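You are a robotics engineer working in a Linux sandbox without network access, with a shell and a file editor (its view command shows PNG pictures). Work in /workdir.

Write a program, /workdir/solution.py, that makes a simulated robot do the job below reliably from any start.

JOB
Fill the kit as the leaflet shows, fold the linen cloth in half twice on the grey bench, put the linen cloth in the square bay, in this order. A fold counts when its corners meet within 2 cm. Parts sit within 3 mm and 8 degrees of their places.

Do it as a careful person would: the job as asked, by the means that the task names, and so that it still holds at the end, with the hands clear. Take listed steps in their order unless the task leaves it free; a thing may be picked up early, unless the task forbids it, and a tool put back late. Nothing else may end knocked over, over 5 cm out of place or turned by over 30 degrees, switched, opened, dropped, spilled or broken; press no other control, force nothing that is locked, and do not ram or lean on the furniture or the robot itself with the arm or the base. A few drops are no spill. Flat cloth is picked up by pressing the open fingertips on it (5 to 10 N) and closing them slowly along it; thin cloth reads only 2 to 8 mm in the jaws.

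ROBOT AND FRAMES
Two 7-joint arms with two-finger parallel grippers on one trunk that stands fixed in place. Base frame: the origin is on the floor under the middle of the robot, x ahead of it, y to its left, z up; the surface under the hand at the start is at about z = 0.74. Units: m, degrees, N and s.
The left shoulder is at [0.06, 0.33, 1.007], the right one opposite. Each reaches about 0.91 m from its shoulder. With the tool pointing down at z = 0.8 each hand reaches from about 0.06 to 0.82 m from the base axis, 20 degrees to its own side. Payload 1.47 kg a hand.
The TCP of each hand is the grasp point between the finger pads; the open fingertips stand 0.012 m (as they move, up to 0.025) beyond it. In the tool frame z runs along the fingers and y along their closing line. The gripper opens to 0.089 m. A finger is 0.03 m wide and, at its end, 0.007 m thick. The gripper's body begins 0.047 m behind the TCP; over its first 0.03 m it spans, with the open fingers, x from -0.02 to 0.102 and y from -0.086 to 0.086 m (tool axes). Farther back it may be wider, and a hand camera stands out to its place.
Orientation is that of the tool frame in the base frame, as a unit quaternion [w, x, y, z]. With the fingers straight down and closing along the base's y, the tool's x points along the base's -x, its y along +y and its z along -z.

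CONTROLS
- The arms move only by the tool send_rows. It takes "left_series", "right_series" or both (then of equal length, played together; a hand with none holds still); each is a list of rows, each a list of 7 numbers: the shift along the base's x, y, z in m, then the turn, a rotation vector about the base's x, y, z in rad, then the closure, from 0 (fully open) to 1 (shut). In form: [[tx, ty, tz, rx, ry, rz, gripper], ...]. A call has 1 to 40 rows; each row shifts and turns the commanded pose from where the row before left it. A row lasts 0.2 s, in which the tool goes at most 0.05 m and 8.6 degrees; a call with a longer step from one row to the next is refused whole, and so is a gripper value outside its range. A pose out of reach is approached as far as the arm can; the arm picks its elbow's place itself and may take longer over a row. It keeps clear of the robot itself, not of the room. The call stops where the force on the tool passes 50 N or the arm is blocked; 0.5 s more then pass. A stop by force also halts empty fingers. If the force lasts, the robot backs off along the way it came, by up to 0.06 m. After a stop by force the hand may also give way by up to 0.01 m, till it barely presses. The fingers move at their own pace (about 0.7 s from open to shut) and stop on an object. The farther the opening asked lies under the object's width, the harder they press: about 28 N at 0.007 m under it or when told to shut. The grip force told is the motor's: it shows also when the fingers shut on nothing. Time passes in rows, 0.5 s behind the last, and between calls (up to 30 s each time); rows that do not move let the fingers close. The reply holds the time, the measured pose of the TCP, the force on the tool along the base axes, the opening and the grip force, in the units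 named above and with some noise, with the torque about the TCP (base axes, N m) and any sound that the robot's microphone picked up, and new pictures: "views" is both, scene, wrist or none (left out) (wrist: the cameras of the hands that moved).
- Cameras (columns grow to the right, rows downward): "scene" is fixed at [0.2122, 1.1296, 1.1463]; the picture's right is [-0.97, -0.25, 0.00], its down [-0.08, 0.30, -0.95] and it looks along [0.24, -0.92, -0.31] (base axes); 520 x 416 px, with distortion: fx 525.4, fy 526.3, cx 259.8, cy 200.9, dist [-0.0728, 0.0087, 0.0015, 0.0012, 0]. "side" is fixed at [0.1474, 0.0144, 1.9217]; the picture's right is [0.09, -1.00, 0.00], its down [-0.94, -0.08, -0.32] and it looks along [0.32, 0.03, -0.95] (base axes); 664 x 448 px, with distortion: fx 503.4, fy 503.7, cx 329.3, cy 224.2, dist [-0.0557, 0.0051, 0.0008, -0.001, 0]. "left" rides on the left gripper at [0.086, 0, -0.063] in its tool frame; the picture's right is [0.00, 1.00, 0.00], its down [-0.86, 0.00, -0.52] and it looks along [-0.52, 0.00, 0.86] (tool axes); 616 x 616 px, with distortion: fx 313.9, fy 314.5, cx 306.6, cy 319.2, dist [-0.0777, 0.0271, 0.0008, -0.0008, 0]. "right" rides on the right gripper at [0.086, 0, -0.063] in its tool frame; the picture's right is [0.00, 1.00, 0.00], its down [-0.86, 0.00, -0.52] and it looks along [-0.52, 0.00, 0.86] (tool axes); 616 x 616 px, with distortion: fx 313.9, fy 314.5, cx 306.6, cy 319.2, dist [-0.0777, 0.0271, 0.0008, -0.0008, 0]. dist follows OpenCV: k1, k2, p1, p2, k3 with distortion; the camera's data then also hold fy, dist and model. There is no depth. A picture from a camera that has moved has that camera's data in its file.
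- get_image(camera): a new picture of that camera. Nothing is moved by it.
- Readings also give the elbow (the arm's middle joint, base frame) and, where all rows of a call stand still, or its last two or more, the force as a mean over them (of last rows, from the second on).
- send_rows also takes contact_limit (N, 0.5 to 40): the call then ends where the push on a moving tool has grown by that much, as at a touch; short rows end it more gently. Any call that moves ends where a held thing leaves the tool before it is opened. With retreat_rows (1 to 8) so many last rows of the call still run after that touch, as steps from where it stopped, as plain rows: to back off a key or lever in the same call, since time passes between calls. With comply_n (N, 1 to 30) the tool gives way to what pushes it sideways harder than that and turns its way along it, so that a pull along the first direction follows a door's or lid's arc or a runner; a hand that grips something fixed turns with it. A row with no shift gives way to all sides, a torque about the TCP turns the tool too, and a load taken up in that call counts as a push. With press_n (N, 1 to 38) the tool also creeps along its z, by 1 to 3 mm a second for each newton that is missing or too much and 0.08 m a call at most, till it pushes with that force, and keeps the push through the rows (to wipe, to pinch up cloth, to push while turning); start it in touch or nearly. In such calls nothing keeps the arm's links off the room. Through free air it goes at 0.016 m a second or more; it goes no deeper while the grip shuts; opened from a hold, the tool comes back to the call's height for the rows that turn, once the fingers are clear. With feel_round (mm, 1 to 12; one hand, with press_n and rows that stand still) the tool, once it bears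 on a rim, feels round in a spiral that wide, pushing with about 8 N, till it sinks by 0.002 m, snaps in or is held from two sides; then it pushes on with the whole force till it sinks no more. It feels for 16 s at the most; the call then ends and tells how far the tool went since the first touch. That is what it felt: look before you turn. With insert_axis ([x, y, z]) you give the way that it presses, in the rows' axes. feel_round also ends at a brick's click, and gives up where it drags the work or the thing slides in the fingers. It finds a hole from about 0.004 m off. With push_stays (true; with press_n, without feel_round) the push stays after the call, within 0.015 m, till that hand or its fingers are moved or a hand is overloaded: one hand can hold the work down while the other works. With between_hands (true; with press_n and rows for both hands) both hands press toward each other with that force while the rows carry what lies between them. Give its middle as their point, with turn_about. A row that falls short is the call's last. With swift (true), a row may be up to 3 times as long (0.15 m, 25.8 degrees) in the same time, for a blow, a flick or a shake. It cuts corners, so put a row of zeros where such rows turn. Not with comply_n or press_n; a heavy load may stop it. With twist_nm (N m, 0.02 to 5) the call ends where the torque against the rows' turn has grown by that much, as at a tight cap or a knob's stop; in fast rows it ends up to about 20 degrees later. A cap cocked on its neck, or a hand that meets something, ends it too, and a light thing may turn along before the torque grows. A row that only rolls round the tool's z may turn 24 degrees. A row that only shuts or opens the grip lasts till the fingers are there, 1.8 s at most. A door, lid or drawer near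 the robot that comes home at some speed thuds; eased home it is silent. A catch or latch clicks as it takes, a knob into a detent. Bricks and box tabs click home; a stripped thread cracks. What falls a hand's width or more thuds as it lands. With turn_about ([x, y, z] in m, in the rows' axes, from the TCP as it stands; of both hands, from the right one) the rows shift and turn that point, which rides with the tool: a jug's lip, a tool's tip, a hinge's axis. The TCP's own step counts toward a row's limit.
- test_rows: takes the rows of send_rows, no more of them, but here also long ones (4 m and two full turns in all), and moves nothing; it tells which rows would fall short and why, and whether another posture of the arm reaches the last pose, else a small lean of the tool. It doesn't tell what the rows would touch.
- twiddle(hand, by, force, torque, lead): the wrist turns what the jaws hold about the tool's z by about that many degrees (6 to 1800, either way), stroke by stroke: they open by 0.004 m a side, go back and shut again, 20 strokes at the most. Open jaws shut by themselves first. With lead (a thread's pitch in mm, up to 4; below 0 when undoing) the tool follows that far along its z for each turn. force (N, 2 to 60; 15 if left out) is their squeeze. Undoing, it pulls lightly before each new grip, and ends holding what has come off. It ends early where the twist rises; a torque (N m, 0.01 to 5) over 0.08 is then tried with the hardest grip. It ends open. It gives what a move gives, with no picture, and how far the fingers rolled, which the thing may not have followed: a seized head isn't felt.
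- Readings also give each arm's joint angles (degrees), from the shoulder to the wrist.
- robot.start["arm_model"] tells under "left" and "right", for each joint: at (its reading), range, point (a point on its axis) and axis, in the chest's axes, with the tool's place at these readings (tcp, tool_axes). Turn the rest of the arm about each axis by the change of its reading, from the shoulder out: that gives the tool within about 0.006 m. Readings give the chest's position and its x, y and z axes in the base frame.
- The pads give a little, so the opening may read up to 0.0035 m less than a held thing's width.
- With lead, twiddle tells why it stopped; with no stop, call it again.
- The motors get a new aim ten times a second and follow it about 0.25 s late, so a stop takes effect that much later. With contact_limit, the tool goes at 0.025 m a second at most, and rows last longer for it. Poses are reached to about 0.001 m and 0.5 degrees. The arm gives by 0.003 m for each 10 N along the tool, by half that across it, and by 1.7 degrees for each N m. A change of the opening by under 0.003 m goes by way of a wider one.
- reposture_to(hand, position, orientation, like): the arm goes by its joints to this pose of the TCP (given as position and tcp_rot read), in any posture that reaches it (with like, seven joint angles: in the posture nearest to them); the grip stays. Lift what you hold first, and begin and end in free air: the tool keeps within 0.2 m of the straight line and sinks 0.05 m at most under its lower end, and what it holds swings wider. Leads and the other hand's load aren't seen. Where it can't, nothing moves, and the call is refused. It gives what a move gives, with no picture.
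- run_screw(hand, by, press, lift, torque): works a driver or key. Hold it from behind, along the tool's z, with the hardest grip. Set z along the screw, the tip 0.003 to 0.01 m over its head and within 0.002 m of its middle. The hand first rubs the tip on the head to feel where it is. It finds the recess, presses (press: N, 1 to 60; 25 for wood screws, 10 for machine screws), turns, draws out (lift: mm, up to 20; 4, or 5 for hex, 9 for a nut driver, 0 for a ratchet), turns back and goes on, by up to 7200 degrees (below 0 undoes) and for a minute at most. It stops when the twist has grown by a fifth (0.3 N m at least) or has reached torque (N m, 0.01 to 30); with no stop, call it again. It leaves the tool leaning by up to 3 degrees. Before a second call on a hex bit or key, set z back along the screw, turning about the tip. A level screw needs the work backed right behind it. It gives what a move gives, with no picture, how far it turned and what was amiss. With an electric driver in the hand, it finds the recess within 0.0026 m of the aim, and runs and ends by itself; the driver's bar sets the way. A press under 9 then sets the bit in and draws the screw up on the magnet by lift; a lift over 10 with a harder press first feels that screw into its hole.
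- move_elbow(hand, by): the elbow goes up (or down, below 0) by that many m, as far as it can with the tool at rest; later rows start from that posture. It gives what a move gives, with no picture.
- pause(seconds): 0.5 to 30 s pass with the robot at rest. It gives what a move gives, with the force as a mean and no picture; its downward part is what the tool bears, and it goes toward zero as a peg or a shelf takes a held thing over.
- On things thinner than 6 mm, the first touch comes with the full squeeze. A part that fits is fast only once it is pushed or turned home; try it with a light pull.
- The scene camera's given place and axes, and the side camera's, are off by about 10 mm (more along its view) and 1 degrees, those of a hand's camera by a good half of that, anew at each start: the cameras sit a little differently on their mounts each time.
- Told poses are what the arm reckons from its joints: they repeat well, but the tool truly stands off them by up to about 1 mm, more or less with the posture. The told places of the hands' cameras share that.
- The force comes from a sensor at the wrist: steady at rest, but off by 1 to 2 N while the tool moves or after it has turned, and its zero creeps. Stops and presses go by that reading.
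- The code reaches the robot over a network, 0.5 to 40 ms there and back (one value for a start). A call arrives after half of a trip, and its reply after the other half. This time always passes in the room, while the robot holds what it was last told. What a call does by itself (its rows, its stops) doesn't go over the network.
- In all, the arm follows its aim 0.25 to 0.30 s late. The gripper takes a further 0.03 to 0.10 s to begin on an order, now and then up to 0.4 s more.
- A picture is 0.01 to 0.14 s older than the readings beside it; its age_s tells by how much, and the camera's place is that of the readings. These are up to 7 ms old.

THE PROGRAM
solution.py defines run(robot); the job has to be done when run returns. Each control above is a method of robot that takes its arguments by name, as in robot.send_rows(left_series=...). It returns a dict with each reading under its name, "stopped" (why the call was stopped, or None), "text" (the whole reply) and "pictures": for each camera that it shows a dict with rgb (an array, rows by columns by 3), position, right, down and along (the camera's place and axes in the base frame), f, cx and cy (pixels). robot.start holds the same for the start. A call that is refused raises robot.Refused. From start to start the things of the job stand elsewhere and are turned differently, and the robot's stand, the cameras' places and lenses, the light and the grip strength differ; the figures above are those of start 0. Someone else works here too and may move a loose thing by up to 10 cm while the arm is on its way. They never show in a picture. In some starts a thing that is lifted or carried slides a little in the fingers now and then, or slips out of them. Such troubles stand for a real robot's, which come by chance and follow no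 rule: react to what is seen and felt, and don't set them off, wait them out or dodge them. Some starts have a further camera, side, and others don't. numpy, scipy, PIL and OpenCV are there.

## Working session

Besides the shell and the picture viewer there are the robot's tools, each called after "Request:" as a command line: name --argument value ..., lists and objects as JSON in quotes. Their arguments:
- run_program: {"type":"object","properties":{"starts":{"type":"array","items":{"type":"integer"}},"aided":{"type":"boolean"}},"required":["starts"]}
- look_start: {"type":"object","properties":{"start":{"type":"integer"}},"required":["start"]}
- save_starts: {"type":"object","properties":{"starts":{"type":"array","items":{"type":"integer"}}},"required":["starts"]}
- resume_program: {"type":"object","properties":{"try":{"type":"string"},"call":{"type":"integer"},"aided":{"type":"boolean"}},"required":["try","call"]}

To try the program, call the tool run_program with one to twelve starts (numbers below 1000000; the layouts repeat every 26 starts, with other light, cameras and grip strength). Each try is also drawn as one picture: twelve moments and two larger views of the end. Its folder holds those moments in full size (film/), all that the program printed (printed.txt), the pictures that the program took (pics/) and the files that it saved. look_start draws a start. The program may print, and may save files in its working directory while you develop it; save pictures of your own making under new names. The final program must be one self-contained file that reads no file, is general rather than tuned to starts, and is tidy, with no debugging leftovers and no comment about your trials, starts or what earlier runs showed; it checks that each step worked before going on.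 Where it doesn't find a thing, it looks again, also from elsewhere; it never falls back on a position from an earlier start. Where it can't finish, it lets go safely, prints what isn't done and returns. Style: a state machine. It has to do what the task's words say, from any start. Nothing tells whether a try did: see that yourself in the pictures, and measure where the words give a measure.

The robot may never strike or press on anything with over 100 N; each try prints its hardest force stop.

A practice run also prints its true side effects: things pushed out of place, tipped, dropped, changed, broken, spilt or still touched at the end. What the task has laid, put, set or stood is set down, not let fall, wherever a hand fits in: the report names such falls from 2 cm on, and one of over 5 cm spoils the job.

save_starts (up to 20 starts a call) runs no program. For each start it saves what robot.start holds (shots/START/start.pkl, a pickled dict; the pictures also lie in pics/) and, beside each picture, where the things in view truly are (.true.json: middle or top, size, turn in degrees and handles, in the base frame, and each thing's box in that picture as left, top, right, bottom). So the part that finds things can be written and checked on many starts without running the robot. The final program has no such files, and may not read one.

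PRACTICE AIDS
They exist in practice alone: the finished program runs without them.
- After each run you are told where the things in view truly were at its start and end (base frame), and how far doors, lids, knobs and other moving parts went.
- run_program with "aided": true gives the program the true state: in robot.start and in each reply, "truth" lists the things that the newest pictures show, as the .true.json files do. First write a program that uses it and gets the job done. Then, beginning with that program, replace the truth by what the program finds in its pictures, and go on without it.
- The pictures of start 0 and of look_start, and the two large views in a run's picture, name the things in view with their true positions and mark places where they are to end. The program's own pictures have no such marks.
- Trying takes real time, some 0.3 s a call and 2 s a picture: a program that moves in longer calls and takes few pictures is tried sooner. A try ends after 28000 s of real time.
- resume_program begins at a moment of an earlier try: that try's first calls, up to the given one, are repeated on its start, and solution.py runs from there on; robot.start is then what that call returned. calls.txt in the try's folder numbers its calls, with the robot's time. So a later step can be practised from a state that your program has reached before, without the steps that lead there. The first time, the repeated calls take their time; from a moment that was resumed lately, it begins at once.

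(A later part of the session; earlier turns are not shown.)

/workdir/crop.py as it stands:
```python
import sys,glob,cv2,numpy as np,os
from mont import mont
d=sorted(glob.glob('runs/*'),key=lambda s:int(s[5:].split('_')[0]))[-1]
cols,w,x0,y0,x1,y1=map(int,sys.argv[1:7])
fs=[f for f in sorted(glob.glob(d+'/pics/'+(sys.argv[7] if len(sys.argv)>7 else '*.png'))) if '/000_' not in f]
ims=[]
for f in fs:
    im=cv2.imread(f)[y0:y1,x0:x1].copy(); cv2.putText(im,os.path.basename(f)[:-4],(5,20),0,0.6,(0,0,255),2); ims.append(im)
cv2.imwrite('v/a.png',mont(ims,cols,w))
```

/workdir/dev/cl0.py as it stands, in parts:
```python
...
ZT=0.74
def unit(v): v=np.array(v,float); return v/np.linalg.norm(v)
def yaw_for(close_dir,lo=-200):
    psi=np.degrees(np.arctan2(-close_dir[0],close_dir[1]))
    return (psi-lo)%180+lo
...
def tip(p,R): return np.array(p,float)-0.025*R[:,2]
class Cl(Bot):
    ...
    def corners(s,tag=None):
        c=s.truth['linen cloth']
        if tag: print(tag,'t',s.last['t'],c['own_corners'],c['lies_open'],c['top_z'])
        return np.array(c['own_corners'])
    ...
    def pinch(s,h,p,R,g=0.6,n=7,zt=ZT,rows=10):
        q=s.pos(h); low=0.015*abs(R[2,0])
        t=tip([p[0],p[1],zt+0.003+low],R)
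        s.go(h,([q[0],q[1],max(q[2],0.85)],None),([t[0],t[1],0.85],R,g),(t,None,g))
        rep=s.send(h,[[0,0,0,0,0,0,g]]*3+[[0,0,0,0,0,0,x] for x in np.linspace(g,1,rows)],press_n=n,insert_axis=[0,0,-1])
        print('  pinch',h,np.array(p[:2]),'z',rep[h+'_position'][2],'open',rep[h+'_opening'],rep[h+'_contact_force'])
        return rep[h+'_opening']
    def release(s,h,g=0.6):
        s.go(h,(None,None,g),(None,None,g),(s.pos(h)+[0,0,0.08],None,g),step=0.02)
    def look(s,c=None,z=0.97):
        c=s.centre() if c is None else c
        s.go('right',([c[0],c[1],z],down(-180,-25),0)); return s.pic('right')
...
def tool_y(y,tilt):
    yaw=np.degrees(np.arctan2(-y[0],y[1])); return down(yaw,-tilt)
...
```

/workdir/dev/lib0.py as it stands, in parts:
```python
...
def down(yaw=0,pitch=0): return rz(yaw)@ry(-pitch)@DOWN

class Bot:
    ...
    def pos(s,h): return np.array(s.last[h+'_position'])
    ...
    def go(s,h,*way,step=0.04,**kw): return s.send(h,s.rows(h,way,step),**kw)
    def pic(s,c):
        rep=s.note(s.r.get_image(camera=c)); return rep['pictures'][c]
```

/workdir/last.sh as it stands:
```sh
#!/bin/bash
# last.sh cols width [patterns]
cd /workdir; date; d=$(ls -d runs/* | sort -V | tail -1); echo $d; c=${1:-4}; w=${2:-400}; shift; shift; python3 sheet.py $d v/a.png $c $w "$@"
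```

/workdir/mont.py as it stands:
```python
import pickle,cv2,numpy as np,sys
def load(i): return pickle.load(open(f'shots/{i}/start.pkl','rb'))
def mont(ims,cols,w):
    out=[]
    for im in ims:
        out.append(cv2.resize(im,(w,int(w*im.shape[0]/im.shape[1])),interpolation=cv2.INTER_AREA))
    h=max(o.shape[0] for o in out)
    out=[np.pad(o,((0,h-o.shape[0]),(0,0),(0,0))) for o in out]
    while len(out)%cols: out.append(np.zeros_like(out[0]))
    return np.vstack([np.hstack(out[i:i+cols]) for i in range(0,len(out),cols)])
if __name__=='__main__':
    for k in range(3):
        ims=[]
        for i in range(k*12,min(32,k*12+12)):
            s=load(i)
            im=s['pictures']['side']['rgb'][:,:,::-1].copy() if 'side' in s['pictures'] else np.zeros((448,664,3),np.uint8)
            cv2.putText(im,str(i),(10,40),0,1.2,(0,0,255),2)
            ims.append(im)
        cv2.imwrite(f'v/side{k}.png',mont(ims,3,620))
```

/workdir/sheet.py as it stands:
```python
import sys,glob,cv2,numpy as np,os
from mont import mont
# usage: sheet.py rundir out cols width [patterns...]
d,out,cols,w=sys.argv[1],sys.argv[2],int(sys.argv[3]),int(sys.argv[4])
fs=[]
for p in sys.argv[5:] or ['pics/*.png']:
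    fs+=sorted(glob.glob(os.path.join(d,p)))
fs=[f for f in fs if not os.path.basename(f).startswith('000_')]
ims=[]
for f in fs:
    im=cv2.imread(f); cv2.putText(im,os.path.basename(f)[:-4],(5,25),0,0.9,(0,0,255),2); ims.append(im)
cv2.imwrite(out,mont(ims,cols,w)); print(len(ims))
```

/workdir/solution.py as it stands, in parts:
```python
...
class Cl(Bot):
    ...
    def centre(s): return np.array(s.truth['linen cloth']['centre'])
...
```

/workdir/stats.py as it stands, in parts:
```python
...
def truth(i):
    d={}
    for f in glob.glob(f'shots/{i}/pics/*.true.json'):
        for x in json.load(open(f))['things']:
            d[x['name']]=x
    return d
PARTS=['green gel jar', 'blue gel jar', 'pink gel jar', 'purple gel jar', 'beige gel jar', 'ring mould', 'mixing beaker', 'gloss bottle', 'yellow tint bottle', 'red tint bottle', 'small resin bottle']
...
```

```bash
cd /workdir; ./last.sh 3 520; cat $(ls -d runs/* | sort -V | tail -1)/calls.txt | tail -12 | tr '\n' ';'
```

```text
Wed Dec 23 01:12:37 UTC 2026
runs/010_start0
9
32 79.8 s get_image;33 79.8 s get_image;34 83.0 s send_rows;35 83.1 s get_image;36 83.1 s get_image;37 86.1 s send_rows;38 86.1 s get_image;39 86.2 s get_image;40 89.2 s send_rows;41 91.3 s send_rows;42 93.1 s send_rows;43 93.1 s get_image;
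```

View /workdir/v/a.png

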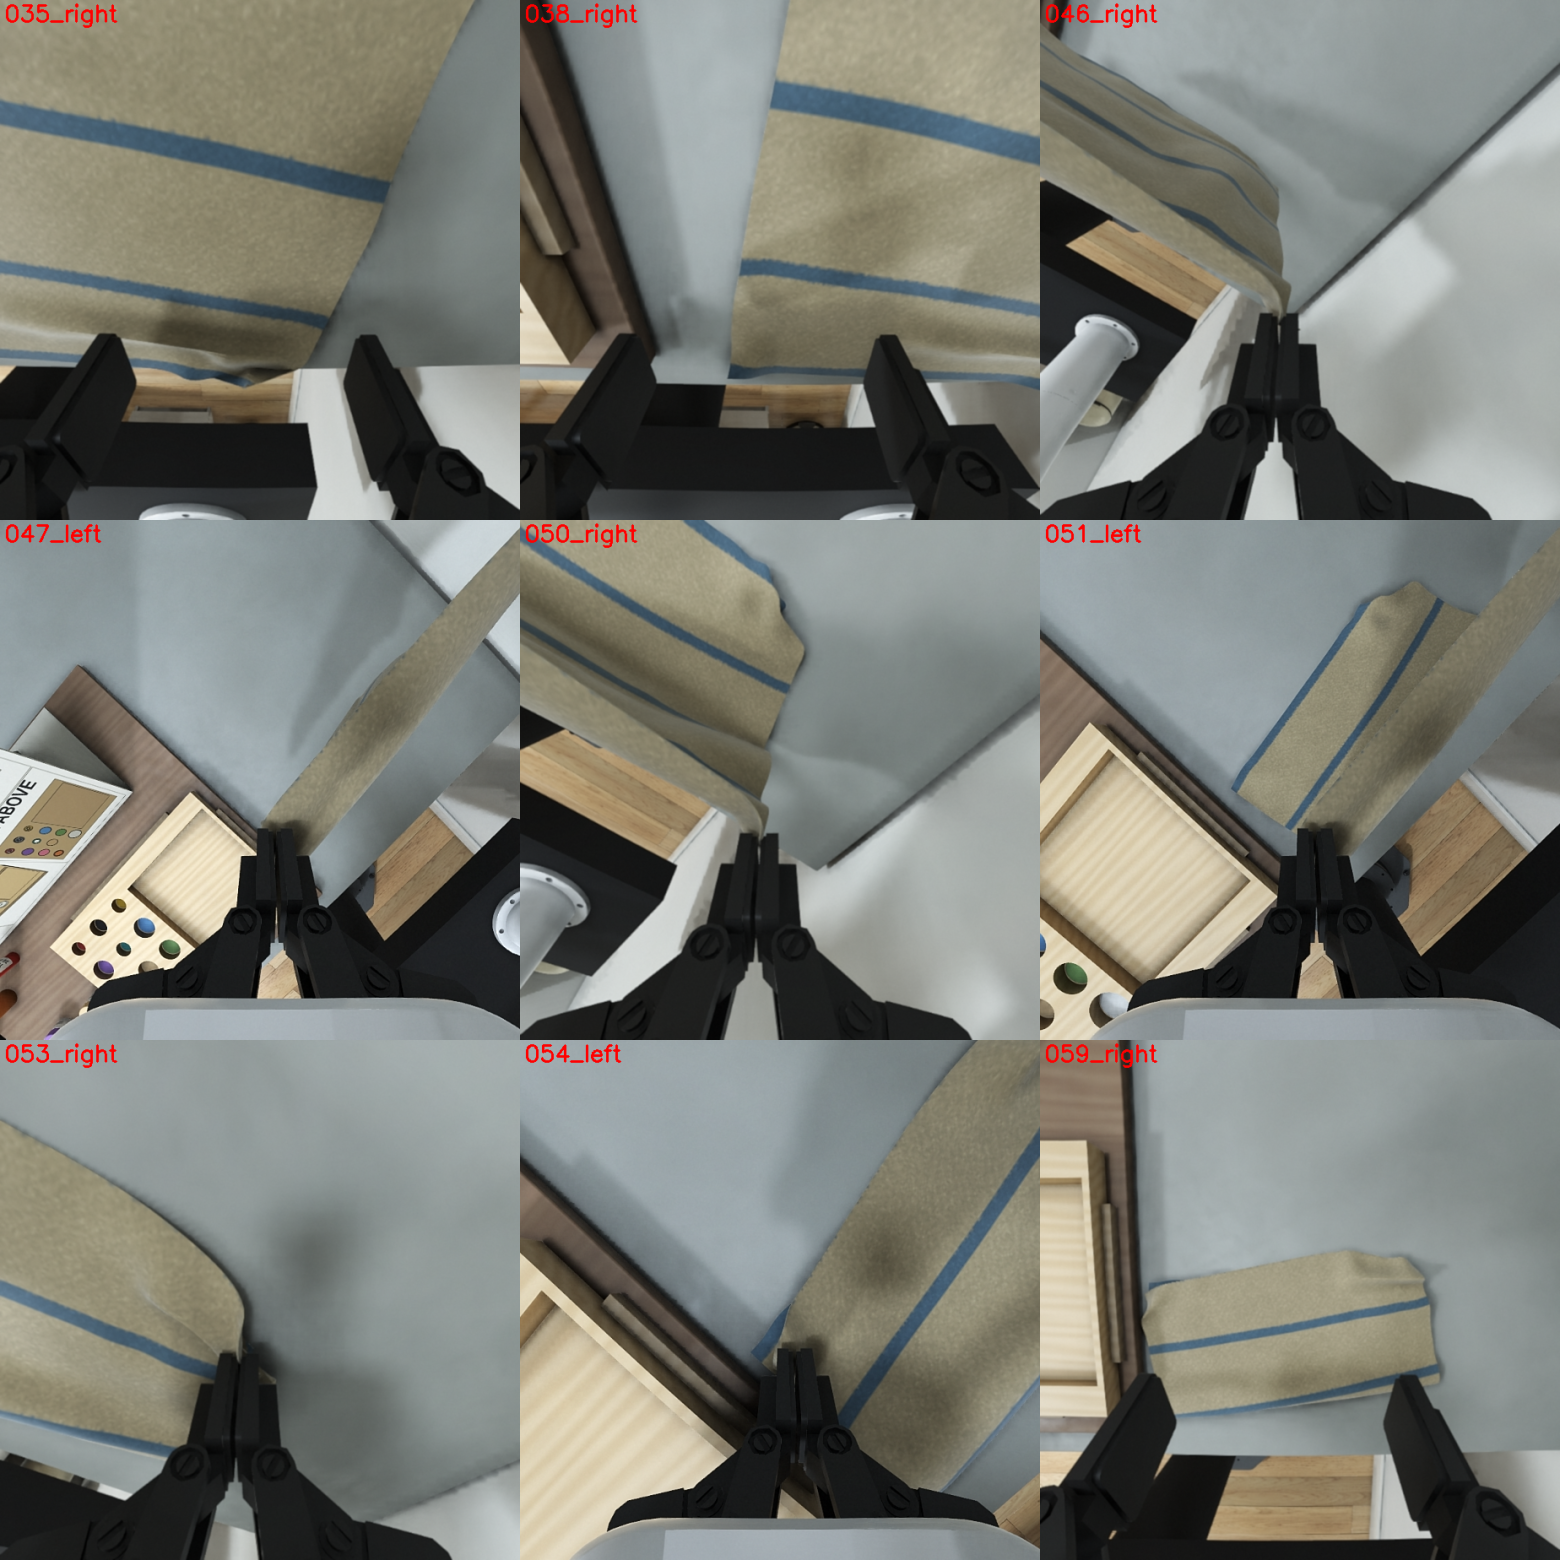

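```bash
cd /workdir; python3 - <<'E'
from stats import *
for i in range(26):
    t=truth(i); k=np.array(t['class kit']['centre'])
    o=[]
    for n in PARTS:
        c=np.array(t[n]['centre']); r=np.hypot(c[0]-0.06,c[1]-0.33)
        if r<0.25 or r>0.70 or t[n]['tilt']>0: o.append(f"{n.split()[0]} {c.tolist()} r{r:.2f} t{t[n]['tilt']} rel{np.round(c-k,3)[:2].tolist()}")
    if o: print(i,'; '.join(o))
E
cat > dev/e9.py <<'E'
def run(robot):
    b=Cl(robot); t0=time.time(); h='right'
    C=b.corners('s')
    ax=unit((C[0]+C[1]-C[2]-C[3])[:2]); nx=np.array([-ax[1],ax[0]])
    p=C[3,:2]+0.055*nx+0.004*ax
    R=tool_y(-ax,0); print(R)
    b.pinch(h,p,R); b.pic(h); P=b.pos(h); b.corners('pinched')
    P2=P+[0.06,-0.09,0.01]; b.go(h,(P+[0,0,0.01],),(P2,),step=0.02); C=b.corners('dragged'); b.pic(h)
    T=(C[0]+C[1])[:2]/2+0.06*nx-0.02*ax
    axis=np.array([*nx,0.])
    way=[]
    for s,z,a in ((0.12,0.075,10),(0.3,0.115,20),(0.5,0.125,30),(0.75,0.10,40),(0.92,0.05,40),(1.0,0.02,40)):
        Rk=Rot.from_rotvec(axis*np.radians(a)).as_matrix()@R
        way.append((tip([*(P2[:2]+(T-P2[:2])*s),ZT+z],Rk),Rk))
    b.go(h,*way[:3],step=0.02); b.corners('mid'); b.pic(h); b.pic('left')
    b.go(h,*way[3:],step=0.02); b.corners('over'); b.pic(h); b.pic('left')
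    b.go(h,(None,None,0.7),(None,None,0.7),(b.pos(h)-0.06*Rk[:,2],),step=0.02); b.corners('free')
    b.go(h,(b.pos(h)+[0,0,0.05],R)); b.look(z=0.86); b.pic('left'); print('rt',time.time()-t0)
E
cat dev/lib0.py dev/kin.py dev/cl0.py dev/e9.py > solution.py
```

```text
1 yellow [0.297, 0.356, 0.775] r0.24 t0 rel[-0.165, 0.229]; red [0.612, 0.558, 0.751] r0.60 t90 rel[0.15, 0.431]
2 green [0.2, 0.454, 0.76] r0.19 t29 rel[-0.162, 0.377]; blue [0.199, 0.259, 0.76] r0.16 t28 rel[-0.163, 0.182]; pink [0.48, 0.487, 0.76] r0.45 t26 rel[0.118, 0.41]; gloss [0.295, 0.376, 0.791] r0.24 t0 rel[-0.067, 0.299]
3 red [0.297, 0.393, 0.775] r0.25 t0 rel[-0.115, 0.416]
5 blue [0.301, 0.469, 0.761] r0.28 t30 rel[-0.161, 0.292]
11 beige [0.349, 0.235, 0.76] r0.30 t27 rel[-0.163, 0.158]
12 beige [0.3, 0.512, 0.76] r0.30 t30 rel[-0.162, 0.385]; red [0.639, 0.569, 0.751] r0.63 t90 rel[0.177, 0.442]
13 small [0.721, 0.568, 0.799] r0.70 t0 rel[0.209, 0.391]
14 mixing [0.581, 0.514, 0.757] r0.55 t89 rel[0.119, 0.437]
15 blue [0.266, 0.376, 0.766] r0.21 t0 rel[-0.146, 0.299]; pink [0.268, 0.298, 0.766] r0.21 t0 rel[-0.144, 0.221]
17 beige [0.761, 0.518, 0.766] r0.73 t0 rel[0.199, 0.391]; mixing [0.572, 0.555, 0.757] r0.56 t89 rel[0.01, 0.428]
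18 small [0.573, 0.475, 0.754] r0.53 t90 rel[0.111, 0.448]
20 blue [0.75, 0.467, 0.766] r0.70 t0 rel[0.188, 0.39]; purple [0.399, 0.236, 0.76] r0.35 t27 rel[-0.163, 0.159]
21 yellow [0.3, 0.389, 0.775] r0.25 t0 rel[-0.162, 0.312]
23 blue [0.218, 0.509, 0.754] r0.24 t0 rel[-0.144, 0.432]; ring [0.228, 0.325, 0.763] r0.17 t0 rel[-0.134, 0.248]; gloss [0.255, 0.403, 0.791] r0.21 t0 rel[-0.107, 0.326]
24 beige [0.35, 0.2, 0.76] r0.32 t29 rel[-0.162, 0.173]; mixing [0.61, 0.467, 0.757] r0.57 t90 rel[0.098, 0.44]
25 blue [0.351, 0.388, 0.76] r0.30 t30 rel[-0.161, 0.311]; beige [0.35, 0.454, 0.76] r0.32 t29 rel[-0.162, 0.377]
```

Request:
resume_program --try "010_start0" --call 42 --aided true

```text
start 0: the program ran to its end; ended at 116 s after 16 calls; force stops 0; side effects: none; picture: runs/011_start0/film.png
truly, at the start (base frame, m): green gel jar middle [0.432, 0.355, 0.766], turned -100.0 degrees; blue gel jar middle [0.445, 0.298, 0.766], turned 0.0 degrees; pink gel jar middle [0.364, 0.533, 0.754], turned -78.0 degrees; purple gel jar middle [0.515, 0.377, 0.766], turned 95.0 degrees; beige gel jar middle [0.505, 0.295, 0.766], turned 107.0 degrees; ring mould middle [0.427, 0.523, 0.751], turned 147.0 degrees; mixing beaker middle [0.626, 0.405, 0.772], turned 27.0 degrees; gloss bottle middle [0.385, 0.438, 0.791], turned 125.0 degrees; yellow tint bottle middle [0.377, 0.35, 0.787], turned -49.0 degrees; red tint bottle middle [0.666, 0.339, 0.787], turned 37.0 degrees; small resin bottle middle [0.588, 0.497, 0.787], turned 167.0 degrees; linen cloth middle [0.571, -0.324, 0.76], its own corners [[0.644, -0.424, 0.741], [0.592, -0.345, 0.741], [0.525, -0.253, 0.741], [0.463, -0.361, 0.741]], 25% lying open; grey bench top [0.735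, 0.205, 0.74], turned -90.0 degrees; square bay top [0.512, -0.006, 0.757], turned -90.0 degrees; class kit middle [0.512, 0.077, 0.762], turned -90.0 degrees; kit board middle [0.63, 0.175, 0.75], turned -90.0 degrees
truly, at the end (base frame, m): green gel jar middle [0.432, 0.355, 0.766], turned -100.0 degrees; blue gel jar middle [0.445, 0.298, 0.766], turned 0.0 degrees; pink gel jar middle [0.364, 0.533, 0.754], turned -78.0 degrees; purple gel jar middle [0.515, 0.377, 0.766], turned 95.0 degrees; beige gel jar middle [0.505, 0.295, 0.766], turned 107.0 degrees; ring mould middle [0.427, 0.523, 0.751], turned 147.0 degrees; mixing beaker middle [0.626, 0.405, 0.772], turned 27.0 degrees; gloss bottle middle [0.385, 0.438, 0.791], turned 125.0 degrees; yellow tint bottle middle [0.377, 0.35, 0.787], turned -49.0 degrees; red tint bottle middle [0.666, 0.339, 0.787], turned 37.0 degrees; small resin bottle middle [0.588, 0.497, 0.787], turned 167.0 degrees; linen cloth middle [0.477, -0.288, 0.749], its own corners [[0.517, -0.22, 0.741], [0.521, -0.227, 0.743], [0.516, -0.252, 0.743], [0.48, -0.318, 0.748]], 21% lying open; grey bench top [0.735, 0.205, 0.74], turned -90.0 degrees; square bay top [0.512, -0.006, 0.757], turned -90.0 degrees; class kit middle [0.512, 0.077, 0.762], turned -90.0 degrees; kit board middle [0.63, 0.175, 0.75], turned -90.0 degrees
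s t 93.1 [[0.514, -0.13, 0.741], [0.503, -0.126, 0.741], [0.531, -0.379, 0.741], [0.502, -0.365, 0.741]] 0.49 0.762
[[ 0.999  0.033  0.   ]
 [ 0.033 -0.999  0.   ]
 [ 0.     0.    -1.   ]]
  pinch right [ 0.447 -0.363] z 0.7665 open 0.002 [-0.3, -2.2, 6.4]
pinched t 103.6 [[0.508, -0.138, 0.741], [0.497, -0.135, 0.743], [0.54, -0.394, 0.741], [0.501, -0.366, 0.741]] 0.47 0.76
dragged t 105.7 [[0.514, -0.216, 0.741], [0.512, -0.225, 0.742], [0.604, -0.471, 0.741], [0.559, -0.447, 0.741]] 0.46 0.763
mid t 108.3 [[0.517, -0.22, 0.741], [0.516, -0.229, 0.742], [0.522, -0.314, 0.803], [0.487, -0.372, 0.785]] 0.26 0.877
over t 111.0 [[0.517, -0.22, 0.741], [0.521, -0.227, 0.743], [0.516, -0.253, 0.743], [0.479, -0.316, 0.749]] 0.21 0.78
free t 112.8 [[0.517, -0.22, 0.741], [0.521, -0.227, 0.743], [0.516, -0.252, 0.743], [0.48, -0.318, 0.748]] 0.21 0.787
rt 61.5842547416687
```

```bash
cd /workdir; ./last.sh 4 440; cat $(ls -d runs/* | sort -V | tail -1)/calls.txt | tail -8 | tr '\n' ';'
```

```text
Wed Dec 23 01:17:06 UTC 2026
runs/011_start0
8
51 111.0 s send_rows;52 111.0 s get_image;53 111.0 s get_image;54 112.8 s send_rows;55 114.6 s send_rows;56 116.0 s send_rows;57 116.0 s get_image;58 116.1 s get_image;
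```

View /workdir/v/a.png

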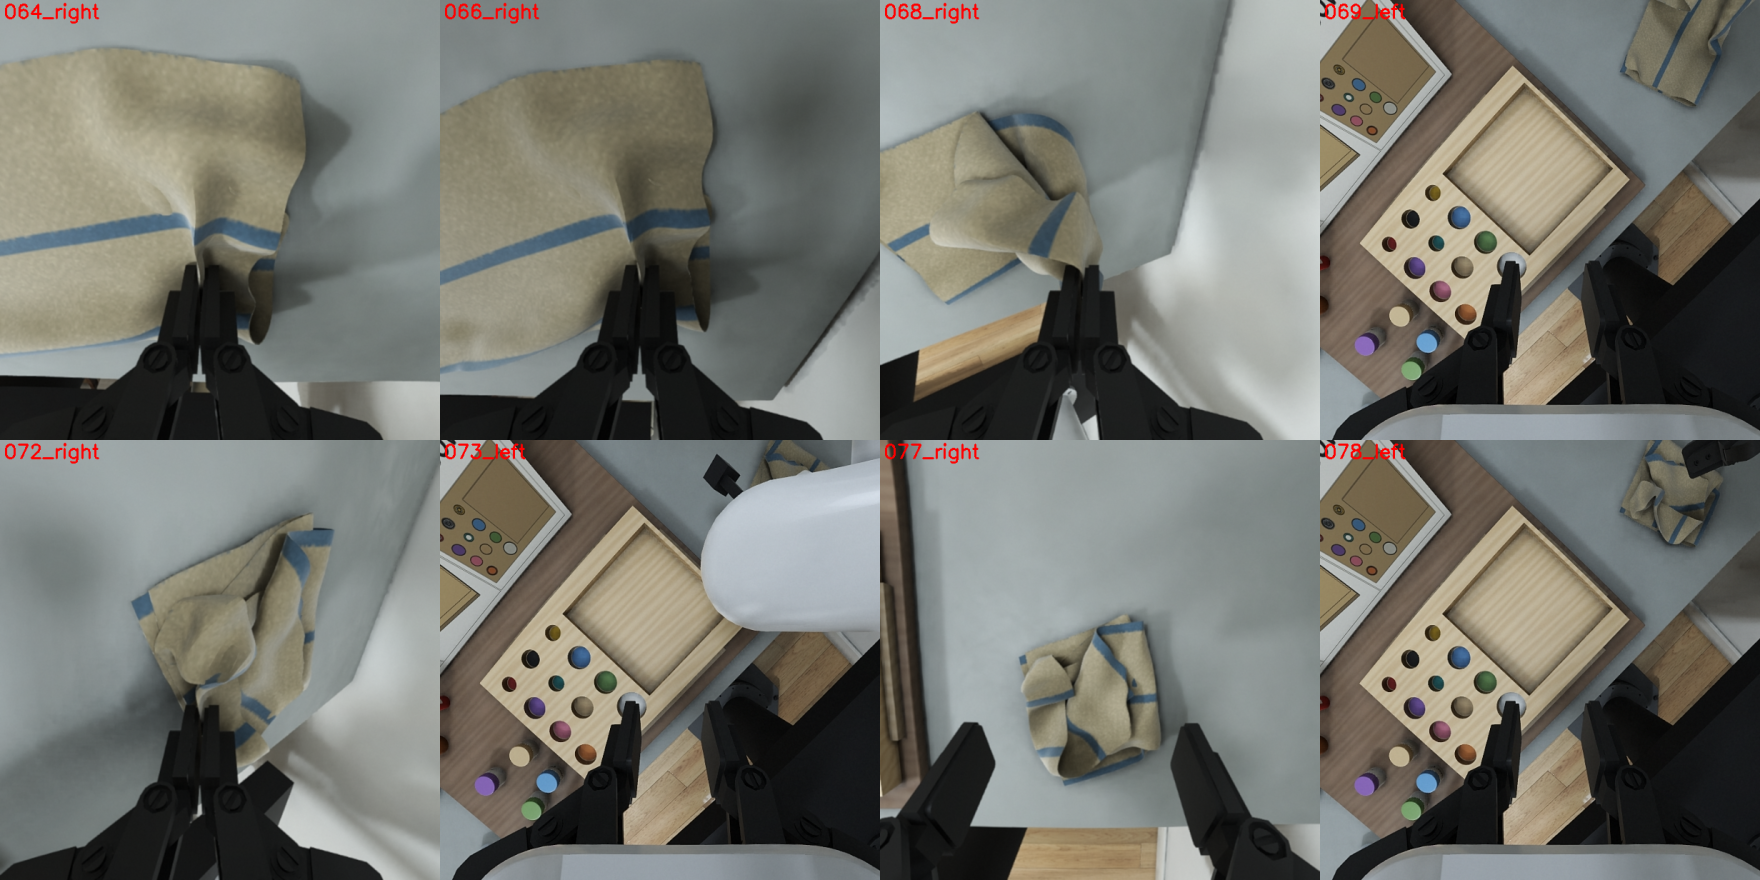

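```bash
cd /workdir; cat > dev/e10.py <<'E'
def run(robot):
    b=Cl(robot); t0=time.time(); h='right'
    for s,g,out,n in [(0.15,0.6,0.008,7),(0.40,0.35,0.008,7),(0.65,0.6,0.008,15),(0.3,0.1,0.025,7)]:
        C=b.corners('s')
        ax=unit((C[2]-C[0])[:2]); nx=np.array([ax[1],-ax[0]])  # inward
        if nx[0]>0: nx=-nx
        e=C[0,:2]+(C[2]-C[0])[:2]*s
        p=e+nx*(0.0887*(1-g)/2-out)
        R=down(yaw_for(nx))
        print('--',s,g,out,n)
        b.pinch(h,p,R,g=g,n=n); P=b.pos(h); b.corners('p')
        b.go(h,(P+[0,0,0.03],),step=0.02); b.pic(h); print(b.last['right_opening']); b.corners('l')
        b.go(h,(P+[0,0,0.004],),step=0.02); b.release(h,0.5); b.pic(h)
    print('rt',time.time()-t0)
E
cat dev/lib0.py dev/kin.py dev/cl0.py dev/e10.py > solution.py
```

```text
(no output)
```

Request:
resume_program --try "010_start0" --call 42 --aided true

```text
start 0: the program ran to its end; ended at 141 s after 28 calls; force stops 0; side effects: none; picture: runs/012_start0/film.png
truly, at the start (base frame, m): green gel jar middle [0.432, 0.355, 0.766], turned -100.0 degrees; blue gel jar middle [0.445, 0.298, 0.766], turned 0.0 degrees; pink gel jar middle [0.364, 0.533, 0.754], turned -78.0 degrees; purple gel jar middle [0.515, 0.377, 0.766], turned 95.0 degrees; beige gel jar middle [0.505, 0.295, 0.766], turned 107.0 degrees; ring mould middle [0.427, 0.523, 0.751], turned 147.0 degrees; mixing beaker middle [0.626, 0.405, 0.772], turned 27.0 degrees; gloss bottle middle [0.385, 0.438, 0.791], turned 125.0 degrees; yellow tint bottle middle [0.377, 0.35, 0.787], turned -49.0 degrees; red tint bottle middle [0.666, 0.339, 0.787], turned 37.0 degrees; small resin bottle middle [0.588, 0.497, 0.787], turned 167.0 degrees; linen cloth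 middle [0.571, -0.324, 0.76], its own corners [[0.644, -0.424, 0.741], [0.592, -0.345, 0.741], [0.525, -0.253, 0.741], [0.463, -0.361, 0.741]], 25% lying open; grey bench top [0.735, 0.205, 0.74], turned -90.0 degrees; square bay top [0.512, -0.006, 0.757], turned -90.0 degrees; class kit middle [0.512, 0.077, 0.762], turned -90.0 degrees; kit board middle [0.63, 0.175, 0.75], turned -90.0 degrees
truly, at the end (base frame, m): green gel jar middle [0.432, 0.355, 0.766], turned -100.0 degrees; blue gel jar middle [0.445, 0.298, 0.766], turned 0.0 degrees; pink gel jar middle [0.364, 0.533, 0.754], turned -78.0 degrees; purple gel jar middle [0.515, 0.377, 0.766], turned 95.0 degrees; beige gel jar middle [0.505, 0.295, 0.766], turned 107.0 degrees; ring mould middle [0.427, 0.523, 0.751], turned 147.0 degrees; mixing beaker middle [0.626, 0.405, 0.772], turned 27.0 degrees; gloss bottle middle [0.385, 0.438, 0.791], turned 125.0 degrees; yellow tint bottle middle [0.377, 0.35, 0.787], turned -49.0 degrees; red tint bottle middle [0.666, 0.339, 0.787], turned 37.0 degrees; small resin bottle middle [0.588, 0.497, 0.787], turned 167.0 degrees; linen cloth middle [0.525, -0.254, 0.744], its own corners [[0.59, -0.134, 0.741], [0.59, -0.132, 0.741], [0.593, -0.37, 0.741], [0.551, -0.352, 0.741]], 46% lying open; grey bench top [0.735, 0.205, 0.74], turned -90.0 degrees; square bay top [0.512, -0.006, 0.757], turned -90.0 degrees; class kit middle [0.512, 0.077, 0.762], turned -90.0 degrees; kit board middle [0.63, 0.175, 0.75], turned -90.0 degrees
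s t 93.1 [[0.514, -0.13, 0.741], [0.503, -0.126, 0.741], [0.531, -0.379, 0.741], [0.502, -0.365, 0.741]] 0.49 0.762
-- 0.15 0.6 0.008 7
  pinch right [ 0.507 -0.168] z 0.7665 open 0.0027 [-1.4, -1.0, 6.9]
p t 105.0 [[0.504, -0.133, 0.742], [0.51, -0.129, 0.742], [0.54, -0.383, 0.741], [0.502, -0.364, 0.741]] 0.47 0.759
0.0027
l t 106.2 [[0.505, -0.133, 0.768], [0.513, -0.129, 0.768], [0.547, -0.38, 0.741], [0.503, -0.363, 0.741]] 0.47 0.781
s t 109.4 [[0.521, -0.127, 0.741], [0.52, -0.126, 0.741], [0.546, -0.38, 0.741], [0.503, -0.363, 0.741]] 0.49 0.756
-- 0.4 0.35 0.008 7
  pinch right [ 0.51 -0.23] z 0.7668 open 0.01 [-1.7, -1.4, 7.1]
p t 115.8 [[0.546, -0.135, 0.741], [0.542, -0.129, 0.741], [0.558, -0.374, 0.741], [0.514, -0.358, 0.741]] 0.42 0.767
0.008
l t 116.8 [[0.553, -0.152, 0.741], [0.55, -0.147, 0.742], [0.57, -0.359, 0.741], [0.523, -0.348, 0.741]] 0.4 0.795
s t 120.0 [[0.556, -0.139, 0.741], [0.551, -0.126, 0.741], [0.571, -0.369, 0.741], [0.526, -0.35, 0.741]] 0.46 0.767
-- 0.65 0.6 0.008 15
  pinch right [ 0.556 -0.289] z 0.7665 open 0.002 [-2.2, -1.7, 14.4]
p t 126.8 [[0.557, -0.133, 0.741], [0.551, -0.122, 0.741], [0.591, -0.345, 0.741], [0.545, -0.349, 0.741]] 0.44 0.765
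0.002
l t 127.7 [[0.557, -0.133, 0.741], [0.551, -0.121, 0.741], [0.583, -0.336, 0.746], [0.545, -0.349, 0.741]] 0.44 0.78
s t 130.8 [[0.557, -0.132, 0.741], [0.551, -0.122, 0.741], [0.589, -0.357, 0.741], [0.545, -0.349, 0.741]] 0.45 0.762
-- 0.3 0.1 0.025 7
  pinch right [ 0.552 -0.202] z 0.7672 open 0.0105 [-1.4, -0.7, 7.0]
p t 137.1 [[0.582, -0.146, 0.741], [0.582, -0.134, 0.754], [0.592, -0.37, 0.741], [0.551, -0.353, 0.741]] 0.42 0.767
0.0105
l t 138.1 [[0.59, -0.14, 0.741], [0.583, -0.143, 0.758], [0.594, -0.368, 0.741], [0.551, -0.352, 0.741]] 0.43 0.789
rt 97.52958345413208
```

```bash
cd /workdir; python3 crop.py 4 400 100 140 520 560
```

```text
(no output)
```

View /workdir/v/a.png

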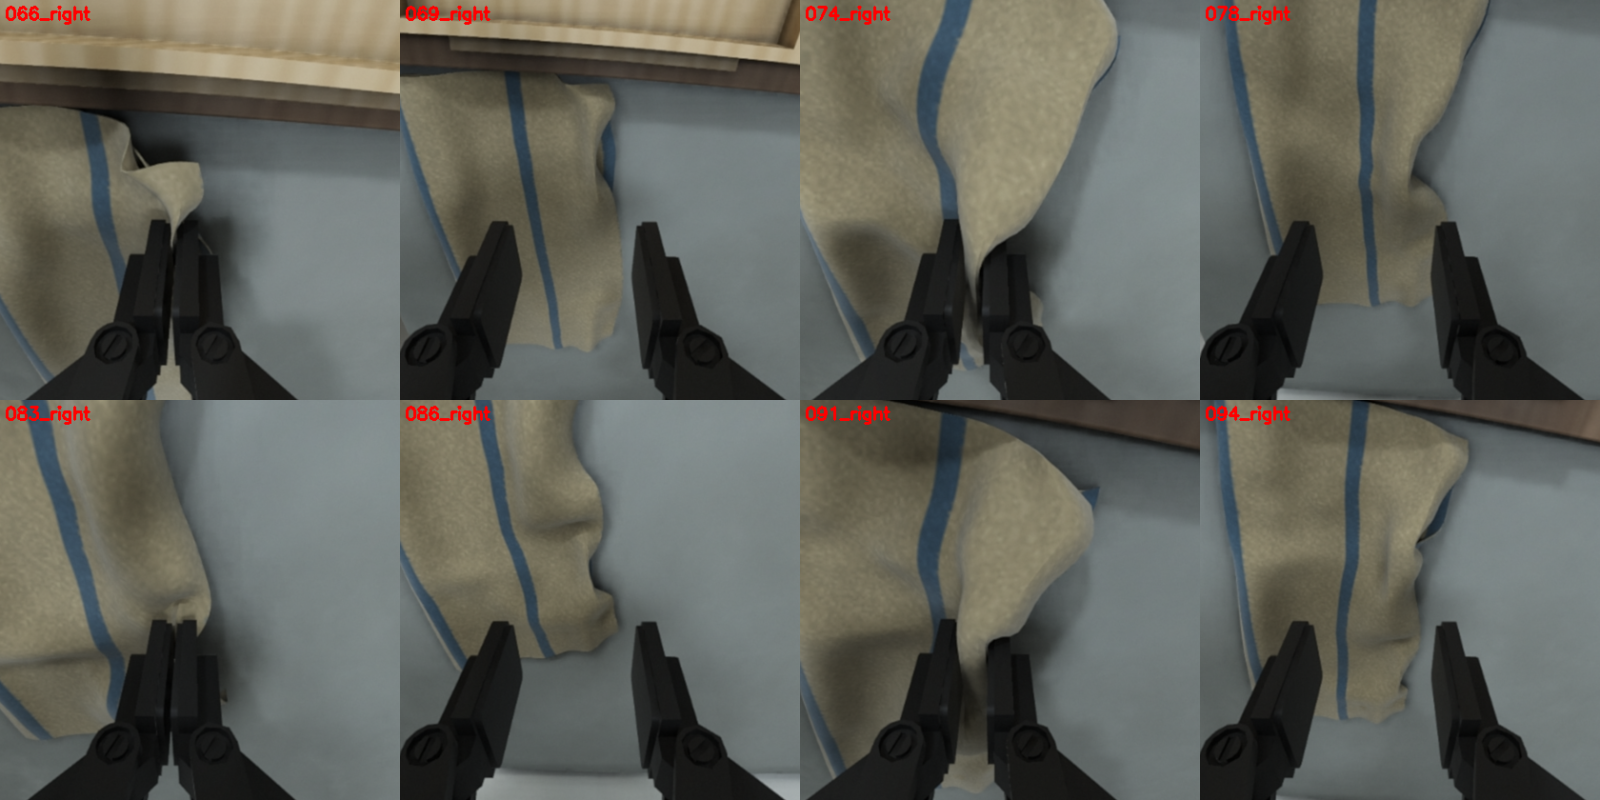

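```bash
cd /workdir; mkdir -p src; cat > src/a_base.py <<'E'
"""Fill the class kit, fold the linen cloth twice and lay it in the square bay.

The job runs as a state machine (class Job, at the end).  Everything is found
with the two hand cameras, which are first calibrated on the kit's pockets.
Lengths are in metres and angles in degrees unless a name says otherwise.
"""
import itertools
from dataclasses import dataclass

import cv2
import numpy as np
from scipy import ndimage
from scipy.optimize import least_squares
from scipy.spatial.transform import Rotation


class Trouble(Exception):
    """A step did not work; the state machine decides what follows."""


# --------------------------------------------------------------------------
# Geometry
# --------------------------------------------------------------------------

UP = np.array([0.0, 0.0, 1.0])
TOOL_DOWN = np.diag([-1.0, 1.0, -1.0])


def vec(*parts):
    return np.hstack(parts).astype(float)


def norm(v):
    return np.linalg.norm(v, axis=-1)


def unit(v):
    v = np.asarray(v, float)
    return v / np.maximum(norm(v), 1e-12)[..., None]


def wrap(angle):
    return (angle + 180.0) % 360.0 - 180.0


def bearing(v):
    return np.degrees(np.arctan2(v[1], v[0]))


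def heading(angle):
    return np.array([np.cos(np.radians(angle)), np.sin(np.radians(angle)), 0.0])


def angle_between(a, b):
    return np.degrees(np.arccos(np.clip(unit(a) @ unit(b), -1.0, 1.0)))


def turn(axis, angle):
    return from_rotvec(unit(axis) * np.radians(angle))


def from_rotvec(v):
    return cv2.Rodrigues(np.asarray(v, float))[0]


def to_rotvec(matrix):
    return Rotation.from_matrix(matrix).as_rotvec()


def swing(a, b):
    """Rotation vector of the least turn that takes direction a to direction b."""
    return unit(np.cross(a, b)) * np.radians(angle_between(a, b))


def tool_frame(yaw, lean=0.0):
    """Fingers down with the camera toward -heading(yaw); lean tips them under the camera."""
    return turn(UP, yaw) @ turn([0, 1, 0], lean) @ TOOL_DOWN


def yaw_and_swing(frame):
    tip = swing(-UP, frame[:, 2])
    return bearing(-(from_rotvec(-tip) @ frame)[:, 0]), tip


E
cat > src/b_motion.py <<'E'
# --------------------------------------------------------------------------
# Arms
# --------------------------------------------------------------------------

FULL_OPENING = 0.0887
TIP_BEYOND_TCP = 0.025
WRIST_BEHIND_TCP = 0.247
WRIST_OFFSET = 0.076
WRIST_RANGE = (0.165, 0.640)
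ROW_SHIFT = 0.04
ROW_TURN = 8.0
ROWS_PER_CALL = 40


def closure_for(opening):
    return float(np.clip(1.0 - opening / FULL_OPENING, 0.0, 1.0))


@dataclass
class Way:
    """A waypoint; what is left out stays as it is."""
    position: np.ndarray = None
    frame: np.ndarray = None
    closure: float = None
    step: float = ROW_SHIFT
    rows: int = 1


class Hand:
    """One arm with its gripper and camera; keeps track of the commanded pose."""

    def __init__(self, rig, side):
        self.rig, self.side = rig, side
        model = rig.state["arm_model"][side]
        self.shoulder = vec(rig.state["chest position"]) + vec(model["point"][0])
        self.mirror = np.sign(model["axis"][0][2])
        self.closure = closure_for(self.opening)
        self.mount_error = np.zeros(6)
        self.resync()

    def reading(self, name):
        return np.array(self.rig.state[f"{self.side}_{name}"], float)

    @property
    def opening(self):
        return float(self.reading("opening"))

    @property
    def force(self):
        return self.reading("contact_force")

    def measured(self):
        w, x, y, z = self.reading("tcp_rot")
        return self.reading("position"), Rotation.from_quat([x, y, z, w]).as_matrix()

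    def resync(self):
        self.position, self.frame = self.measured()

    def azimuth(self, position, frame):
        return bearing(position - WRIST_BEHIND_TCP * frame[:, 2] - self.shoulder)

    def roll(self, position, frame):
        """How far a pose turns the last joint from the middle of its range."""
        return wrap(yaw_and_swing(frame)[0] - self.azimuth(position, frame) - 180.0)

    def reach_margin(self, position, frame):
        """Distance by which a pose lies inside the arm's range."""
        along = frame[:, 2]
        arm = position - WRIST_BEHIND_TCP * along - self.shoulder
        ahead = arm @ along
        span = np.hypot(ahead, norm(arm - ahead * along) - WRIST_OFFSET)
        return min(span - WRIST_RANGE[0], WRIST_RANGE[1] - span)

    def can_take(self, position, frame, margin=0.0):
        return self.reach_margin(position, frame) > margin and abs(self.roll(position, frame)) < 155.0

    def legs(self, ways):
        """Start and end of each leg, with yaws unwound so that the last joint stays in range."""
        yaw, tip = yaw_and_swing(self.frame)
        middle = self.azimuth(self.position, self.frame) - 180.0
        guess = middle - self.mirror * self.reading("joint angles")[6]
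        here = vec(self.position, guess + wrap(yaw - guess), tip, self.closure)
        frame, legs = self.frame, []
        for way in ways:
            there = here.copy()
            if way.position is not None:
                there[:3] = way.position
            if way.frame is not None:
                frame = way.frame
                yaw, there[4:7] = yaw_and_swing(frame)
                middle += wrap(self.azimuth(there[:3], frame) - 180.0 - middle)
                there[3] = middle + wrap(yaw - middle)
            if way.closure is not None:
                there[7] = way.closure
            turned = abs(there[3] - here[3]) + np.degrees(norm(there[4:7] - here[4:7]))
            count = max(way.rows, norm(there[:3] - here[:3]) / way.step, turned / ROW_TURN)
            legs.append((here, there, int(np.ceil(count - 1e-6))))
            here = there
        return legs

    def rows(self, legs):
        """Rows for send_rows, each with the commanded pose it leads to."""
        position, frame, rows = self.position, self.frame, []
        for here, there, count in legs:
            for share in np.arange(1, count + 1) / count:
                at = here + (there - here) * share
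                new_frame = from_rotvec(at[4:7]) @ tool_frame(at[3])
                row = vec(at[:3] - position, to_rotvec(new_frame @ frame.T), np.clip(at[7], 0.0, 1.0))
                position, frame = at[:3], new_frame
                rows.append((row.tolist(), position, frame))
        return rows

    def move(self, *ways, **options):
        return self.rig.play({self: self.rows(self.legs(ways))}, **options)

    def feasible(self, *ways):
        rows = [row for row, _, _ in self.rows(self.legs(ways))][:ROWS_PER_CALL]
        reply = self.rig.robot.test_rows(**{f"{self.side}_series": rows})
        return "would fall short" not in reply["text"]

    def look(self):
        reply = self.rig.note(self.rig.robot.get_image(camera=self.side))
        return View(reply["pictures"][self.side], self)


class Rig:
    """The robot with its latest readings."""

    def __init__(self, robot):
        self.robot = robot
        self.state = dict(robot.start)
        self.left, self.right = Hand(self, "left"), Hand(self, "right")

    def note(self, reply):
        self.state.update(reply)
        return reply

    def wait(self, seconds):
        self.note(self.robot.pause(seconds=seconds))

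    def together(self, left_ways, right_ways, **options):
        """Move both hands so that they pass their waypoints at the same moments."""
        left, right = self.left.legs(left_ways), self.right.legs(right_ways)
        counts = [max(a[2], b[2]) for a, b in zip(left, right)]
        plans = {hand: hand.rows([(leg[0], leg[1], n) for leg, n in zip(legs, counts)])
                 for hand, legs in ((self.left, left), (self.right, right))}
        return self.play(plans, **options)

    def play(self, plans, **options):
        """Send the rows.  True where a touch that was asked for ended the move."""
        for first in range(0, len(next(iter(plans.values()))), ROWS_PER_CALL):
            part = {hand: rows[first:first + ROWS_PER_CALL] for hand, rows in plans.items()}
            series = {f"{hand.side}_series": [row[0] for row in rows] for hand, rows in part.items()}
            try:
                reply = self.note(self.robot.send_rows(views="none", **series, **options))
            except self.robot.Refused as refusal:
                raise Trouble(f"move refused: {refusal}") from None
            short = "out of reach" in reply["text"]
            for hand, rows in part.items():
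                row, hand.position, hand.frame = rows[-1]
                hand.closure = row[6]
                if reply["stopped"] or short or "press_n" in options:
                    hand.resync()
            if reply["stopped"] and "as much as was asked" in reply["stopped"]:
                return True
            if reply["stopped"] or short:
                raise Trouble(reply["stopped"] or "a pose was out of reach")
        return False


E
cat > src/c_camera.py <<'E'
# --------------------------------------------------------------------------
# Cameras
# --------------------------------------------------------------------------

CAMERA_PLACE = np.array([0.086, 0.0, -0.063])
CAMERA_SLANT = 31.0


def viewpoint(target, distance, yaw, slant=0.0):
    """Waypoint from which the hand camera looks at target, slant degrees off the vertical."""
    frame = tool_frame(yaw, CAMERA_SLANT - slant)
    sight = turn(UP, yaw) @ turn([0, 1, 0], -slant) @ -UP
    return Way(target - distance * sight - frame @ CAMERA_PLACE, frame)


class View:
    """A picture from a hand camera, placed with that hand's calibration."""

    def __init__(self, picture, hand):
        self.rgb = np.ascontiguousarray(picture["rgb"][:, :, :3])
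        self.hand = hand
        self.tool_position, self.tool_frame = hand.measured()
        self.opening = hand.opening
        self.told_place = vec(picture["position"])
        axes = np.array([picture["right"], picture["down"], picture["along"]], float).T
        self.told_axes = Rotation.from_matrix(axes).as_matrix()
        self.focal = vec(picture["f"], picture.get("fy", picture["f"]))
        self.centre = vec(picture["cx"], picture["cy"])
        self.distortion = vec(picture.get("dist", np.zeros(5)))
        self.calibrate(hand.mount_error)

    def calibrate(self, error):
        self.place = self.told_place + self.told_axes @ error[:3]
        self.axes = self.told_axes @ from_rotvec(error[3:6])

    def project(self, points):
        local = (np.asarray(points) - self.place) @ self.axes
        depth = np.maximum(local[..., 2], 1e-3)
        x, y = np.clip(local[..., 0] / depth, -3, 3), np.clip(local[..., 1] / depth, -3, 3)
        k1, k2, p1, p2, k3 = self.distortion
        square = np.minimum(x * x + y * y, 2.5)
        radial = 1 + square * (k1 + square * (k2 + square * k3))
        bent = np.stack([x * radial + 2 * p1 * x * y + p2 * (square + 2 * x * x),
                         y * radial + p1 * (square + 2 * y * y) + 2 * p2 * x * y], -1)
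        return bent * self.focal + self.centre

    def rays(self, pixels):
        pixels = np.asarray(pixels, float)
        matrix = np.array([[self.focal[0], 0, self.centre[0]], [0, self.focal[1], self.centre[1]], [0, 0, 1]])
        flat = cv2.undistortPoints(pixels.reshape(-1, 1, 2), matrix, self.distortion).reshape(-1, 2)
        local = np.column_stack([flat, np.ones(len(flat))])
        return unit(local @ self.axes.T).reshape(*pixels.shape[:-1], 3)

    def on_level(self, pixels, z):
        rays = self.rays(pixels)
        return self.place + rays * ((z - self.place[2]) / np.minimum(rays[..., 2], -1e-3))[..., None]

    def sample(self, image, points):
        return sample(image, self.project(points))


def sample(image, pixels):
    """Bilinear values at (column, row) places; zero outside the image."""
    flat = np.asarray(pixels, np.float32).reshape(-1, 2)
    padded = np.zeros((-(-len(flat) // 1024), 1024, 2), np.float32)
    padded.reshape(-1, 2)[:len(flat)] = flat
    values = cv2.remap(image, padded, None, cv2.INTER_LINEAR)
    return values.reshape(-1, *image.shape[2:])[:len(flat)].reshape(*np.shape(pixels)[:-1], *image.shape[2:])


E
cat > dev/devlib.py <<'E'
# ---- development helpers ----
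import pickle, time
np.set_printoptions(precision=4, suppress=True, linewidth=200)
TRUTH = {}
_note = Rig.note
def _note2(self, reply):
    for t in reply.get('truth') or []: TRUTH[t['name']] = t
    o = [l for l in reply['text'].split('\n') if not l.startswith(('left_', 'right_', 'chest', 't:', 'taken')) and 'joints allow' not in l and 'as much as was asked' not in l]
    if o: print('  !', reply.get('t'), o)
    return _note(self, reply)
Rig.note = _note2
LOG = []
_vinit = View.__init__
def _vinit2(self, picture, hand):
    _vinit(self, picture, hand)
    st = hand.rig.state
    if getattr(hand.rig, 'logging', True):
        pic = {k: v for k, v in picture.items() if k != 'rgb'}
        pic['png'] = cv2.imencode('.png', self.rgb)[1]
        LOG.append(dict(pic=pic, side=hand.side, tag=TAG[0], err=hand.mount_error.copy(), truth={t['name']: t for t in st.get('truth') or []},
                        state={k: v for k, v in st.items() if k not in ('pictures', 'truth', 'text')}))
View.__init__ = _vinit2
TAG = ['']
def dump():
    pickle.dump(LOG, open('log.pkl', 'wb'))
def devrig(robot):
    rig = Rig(robot); rig.note(robot.start); return rig
def tr(name): return np.array(TRUTH[name]['centre'])
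def own(tag=None, rig=None):
    c = TRUTH['linen cloth']
    if tag: print(tag, c['own_corners'], c['lies_open'], c['top_z'])
    return np.array(c['own_corners'])
def joints(h): print('  J', h.side, h.rig.state['t'], h.reading('joint angles'), 'elbow', h.reading('elbow'), 'err', np.round(h.measured()[0] - h.position, 4))
E
cat > dev/s1.py <<'E'
def run(robot):
    rig=devrig(robot); L,R=rig.left,rig.right
    K=tr('class kit'); K[2]=0.772
    try:
        TAG[0]='start'
        View(robot.start['pictures']['right'],R); View(robot.start['pictures']['left'],L)
        TAG[0]='rkit'
        for w in (viewpoint(K+[0,0.06,0],0.30,-60,20),viewpoint(K+[0,0.06,0],0.24,-200,5)):
            R.move(w); R.look(); joints(R)
        TAG[0]='cloth'
        C=tr('linen cloth'); C[2]=0.74
        for w in (viewpoint(K+[0.03,-0.38,-0.03],0.36,-180,0),viewpoint(C,0.20,-180,0)):
            R.move(Way(R.position*[1,1,0]+[0,0,1.0]),w); R.look(); joints(R)
        R.move(Way(R.position*[1,1,0]+[0,0,1.0]))
        TAG[0]='lkit'
        for w in (viewpoint(K+[0,0.08,0],0.27,-100,25),viewpoint(K+[0,0.08,0],0.22,-190,0),viewpoint(K+[0,0.08,0],0.24,-280,20)):
            L.move(w); L.look(); joints(L)
        TAG[0]='parts'
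        P=K+[0.02,0.33,-0.02]
        for w in (viewpoint(P,0.34,-270,25),viewpoint(P,0.34,-180,0),viewpoint(P+[0.08,0,0],0.25,-180,0),viewpoint(P+[-0.08,0,0],0.25,-180,15),viewpoint(P,0.34,-90,25)):
            L.move(w); L.look(); joints(L)
    except Trouble as e: print('TROUBLE',e)
    dump()
E
cat > mk.sh <<'E'
#!/bin/bash
cd /workdir; cat src/*.py dev/devlib.py "$@" > solution.py; python3 -m py_compile solution.py && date
E
chmod +x mk.sh; ./mk.sh dev/s1.py
```

```text
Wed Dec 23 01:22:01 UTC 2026
```

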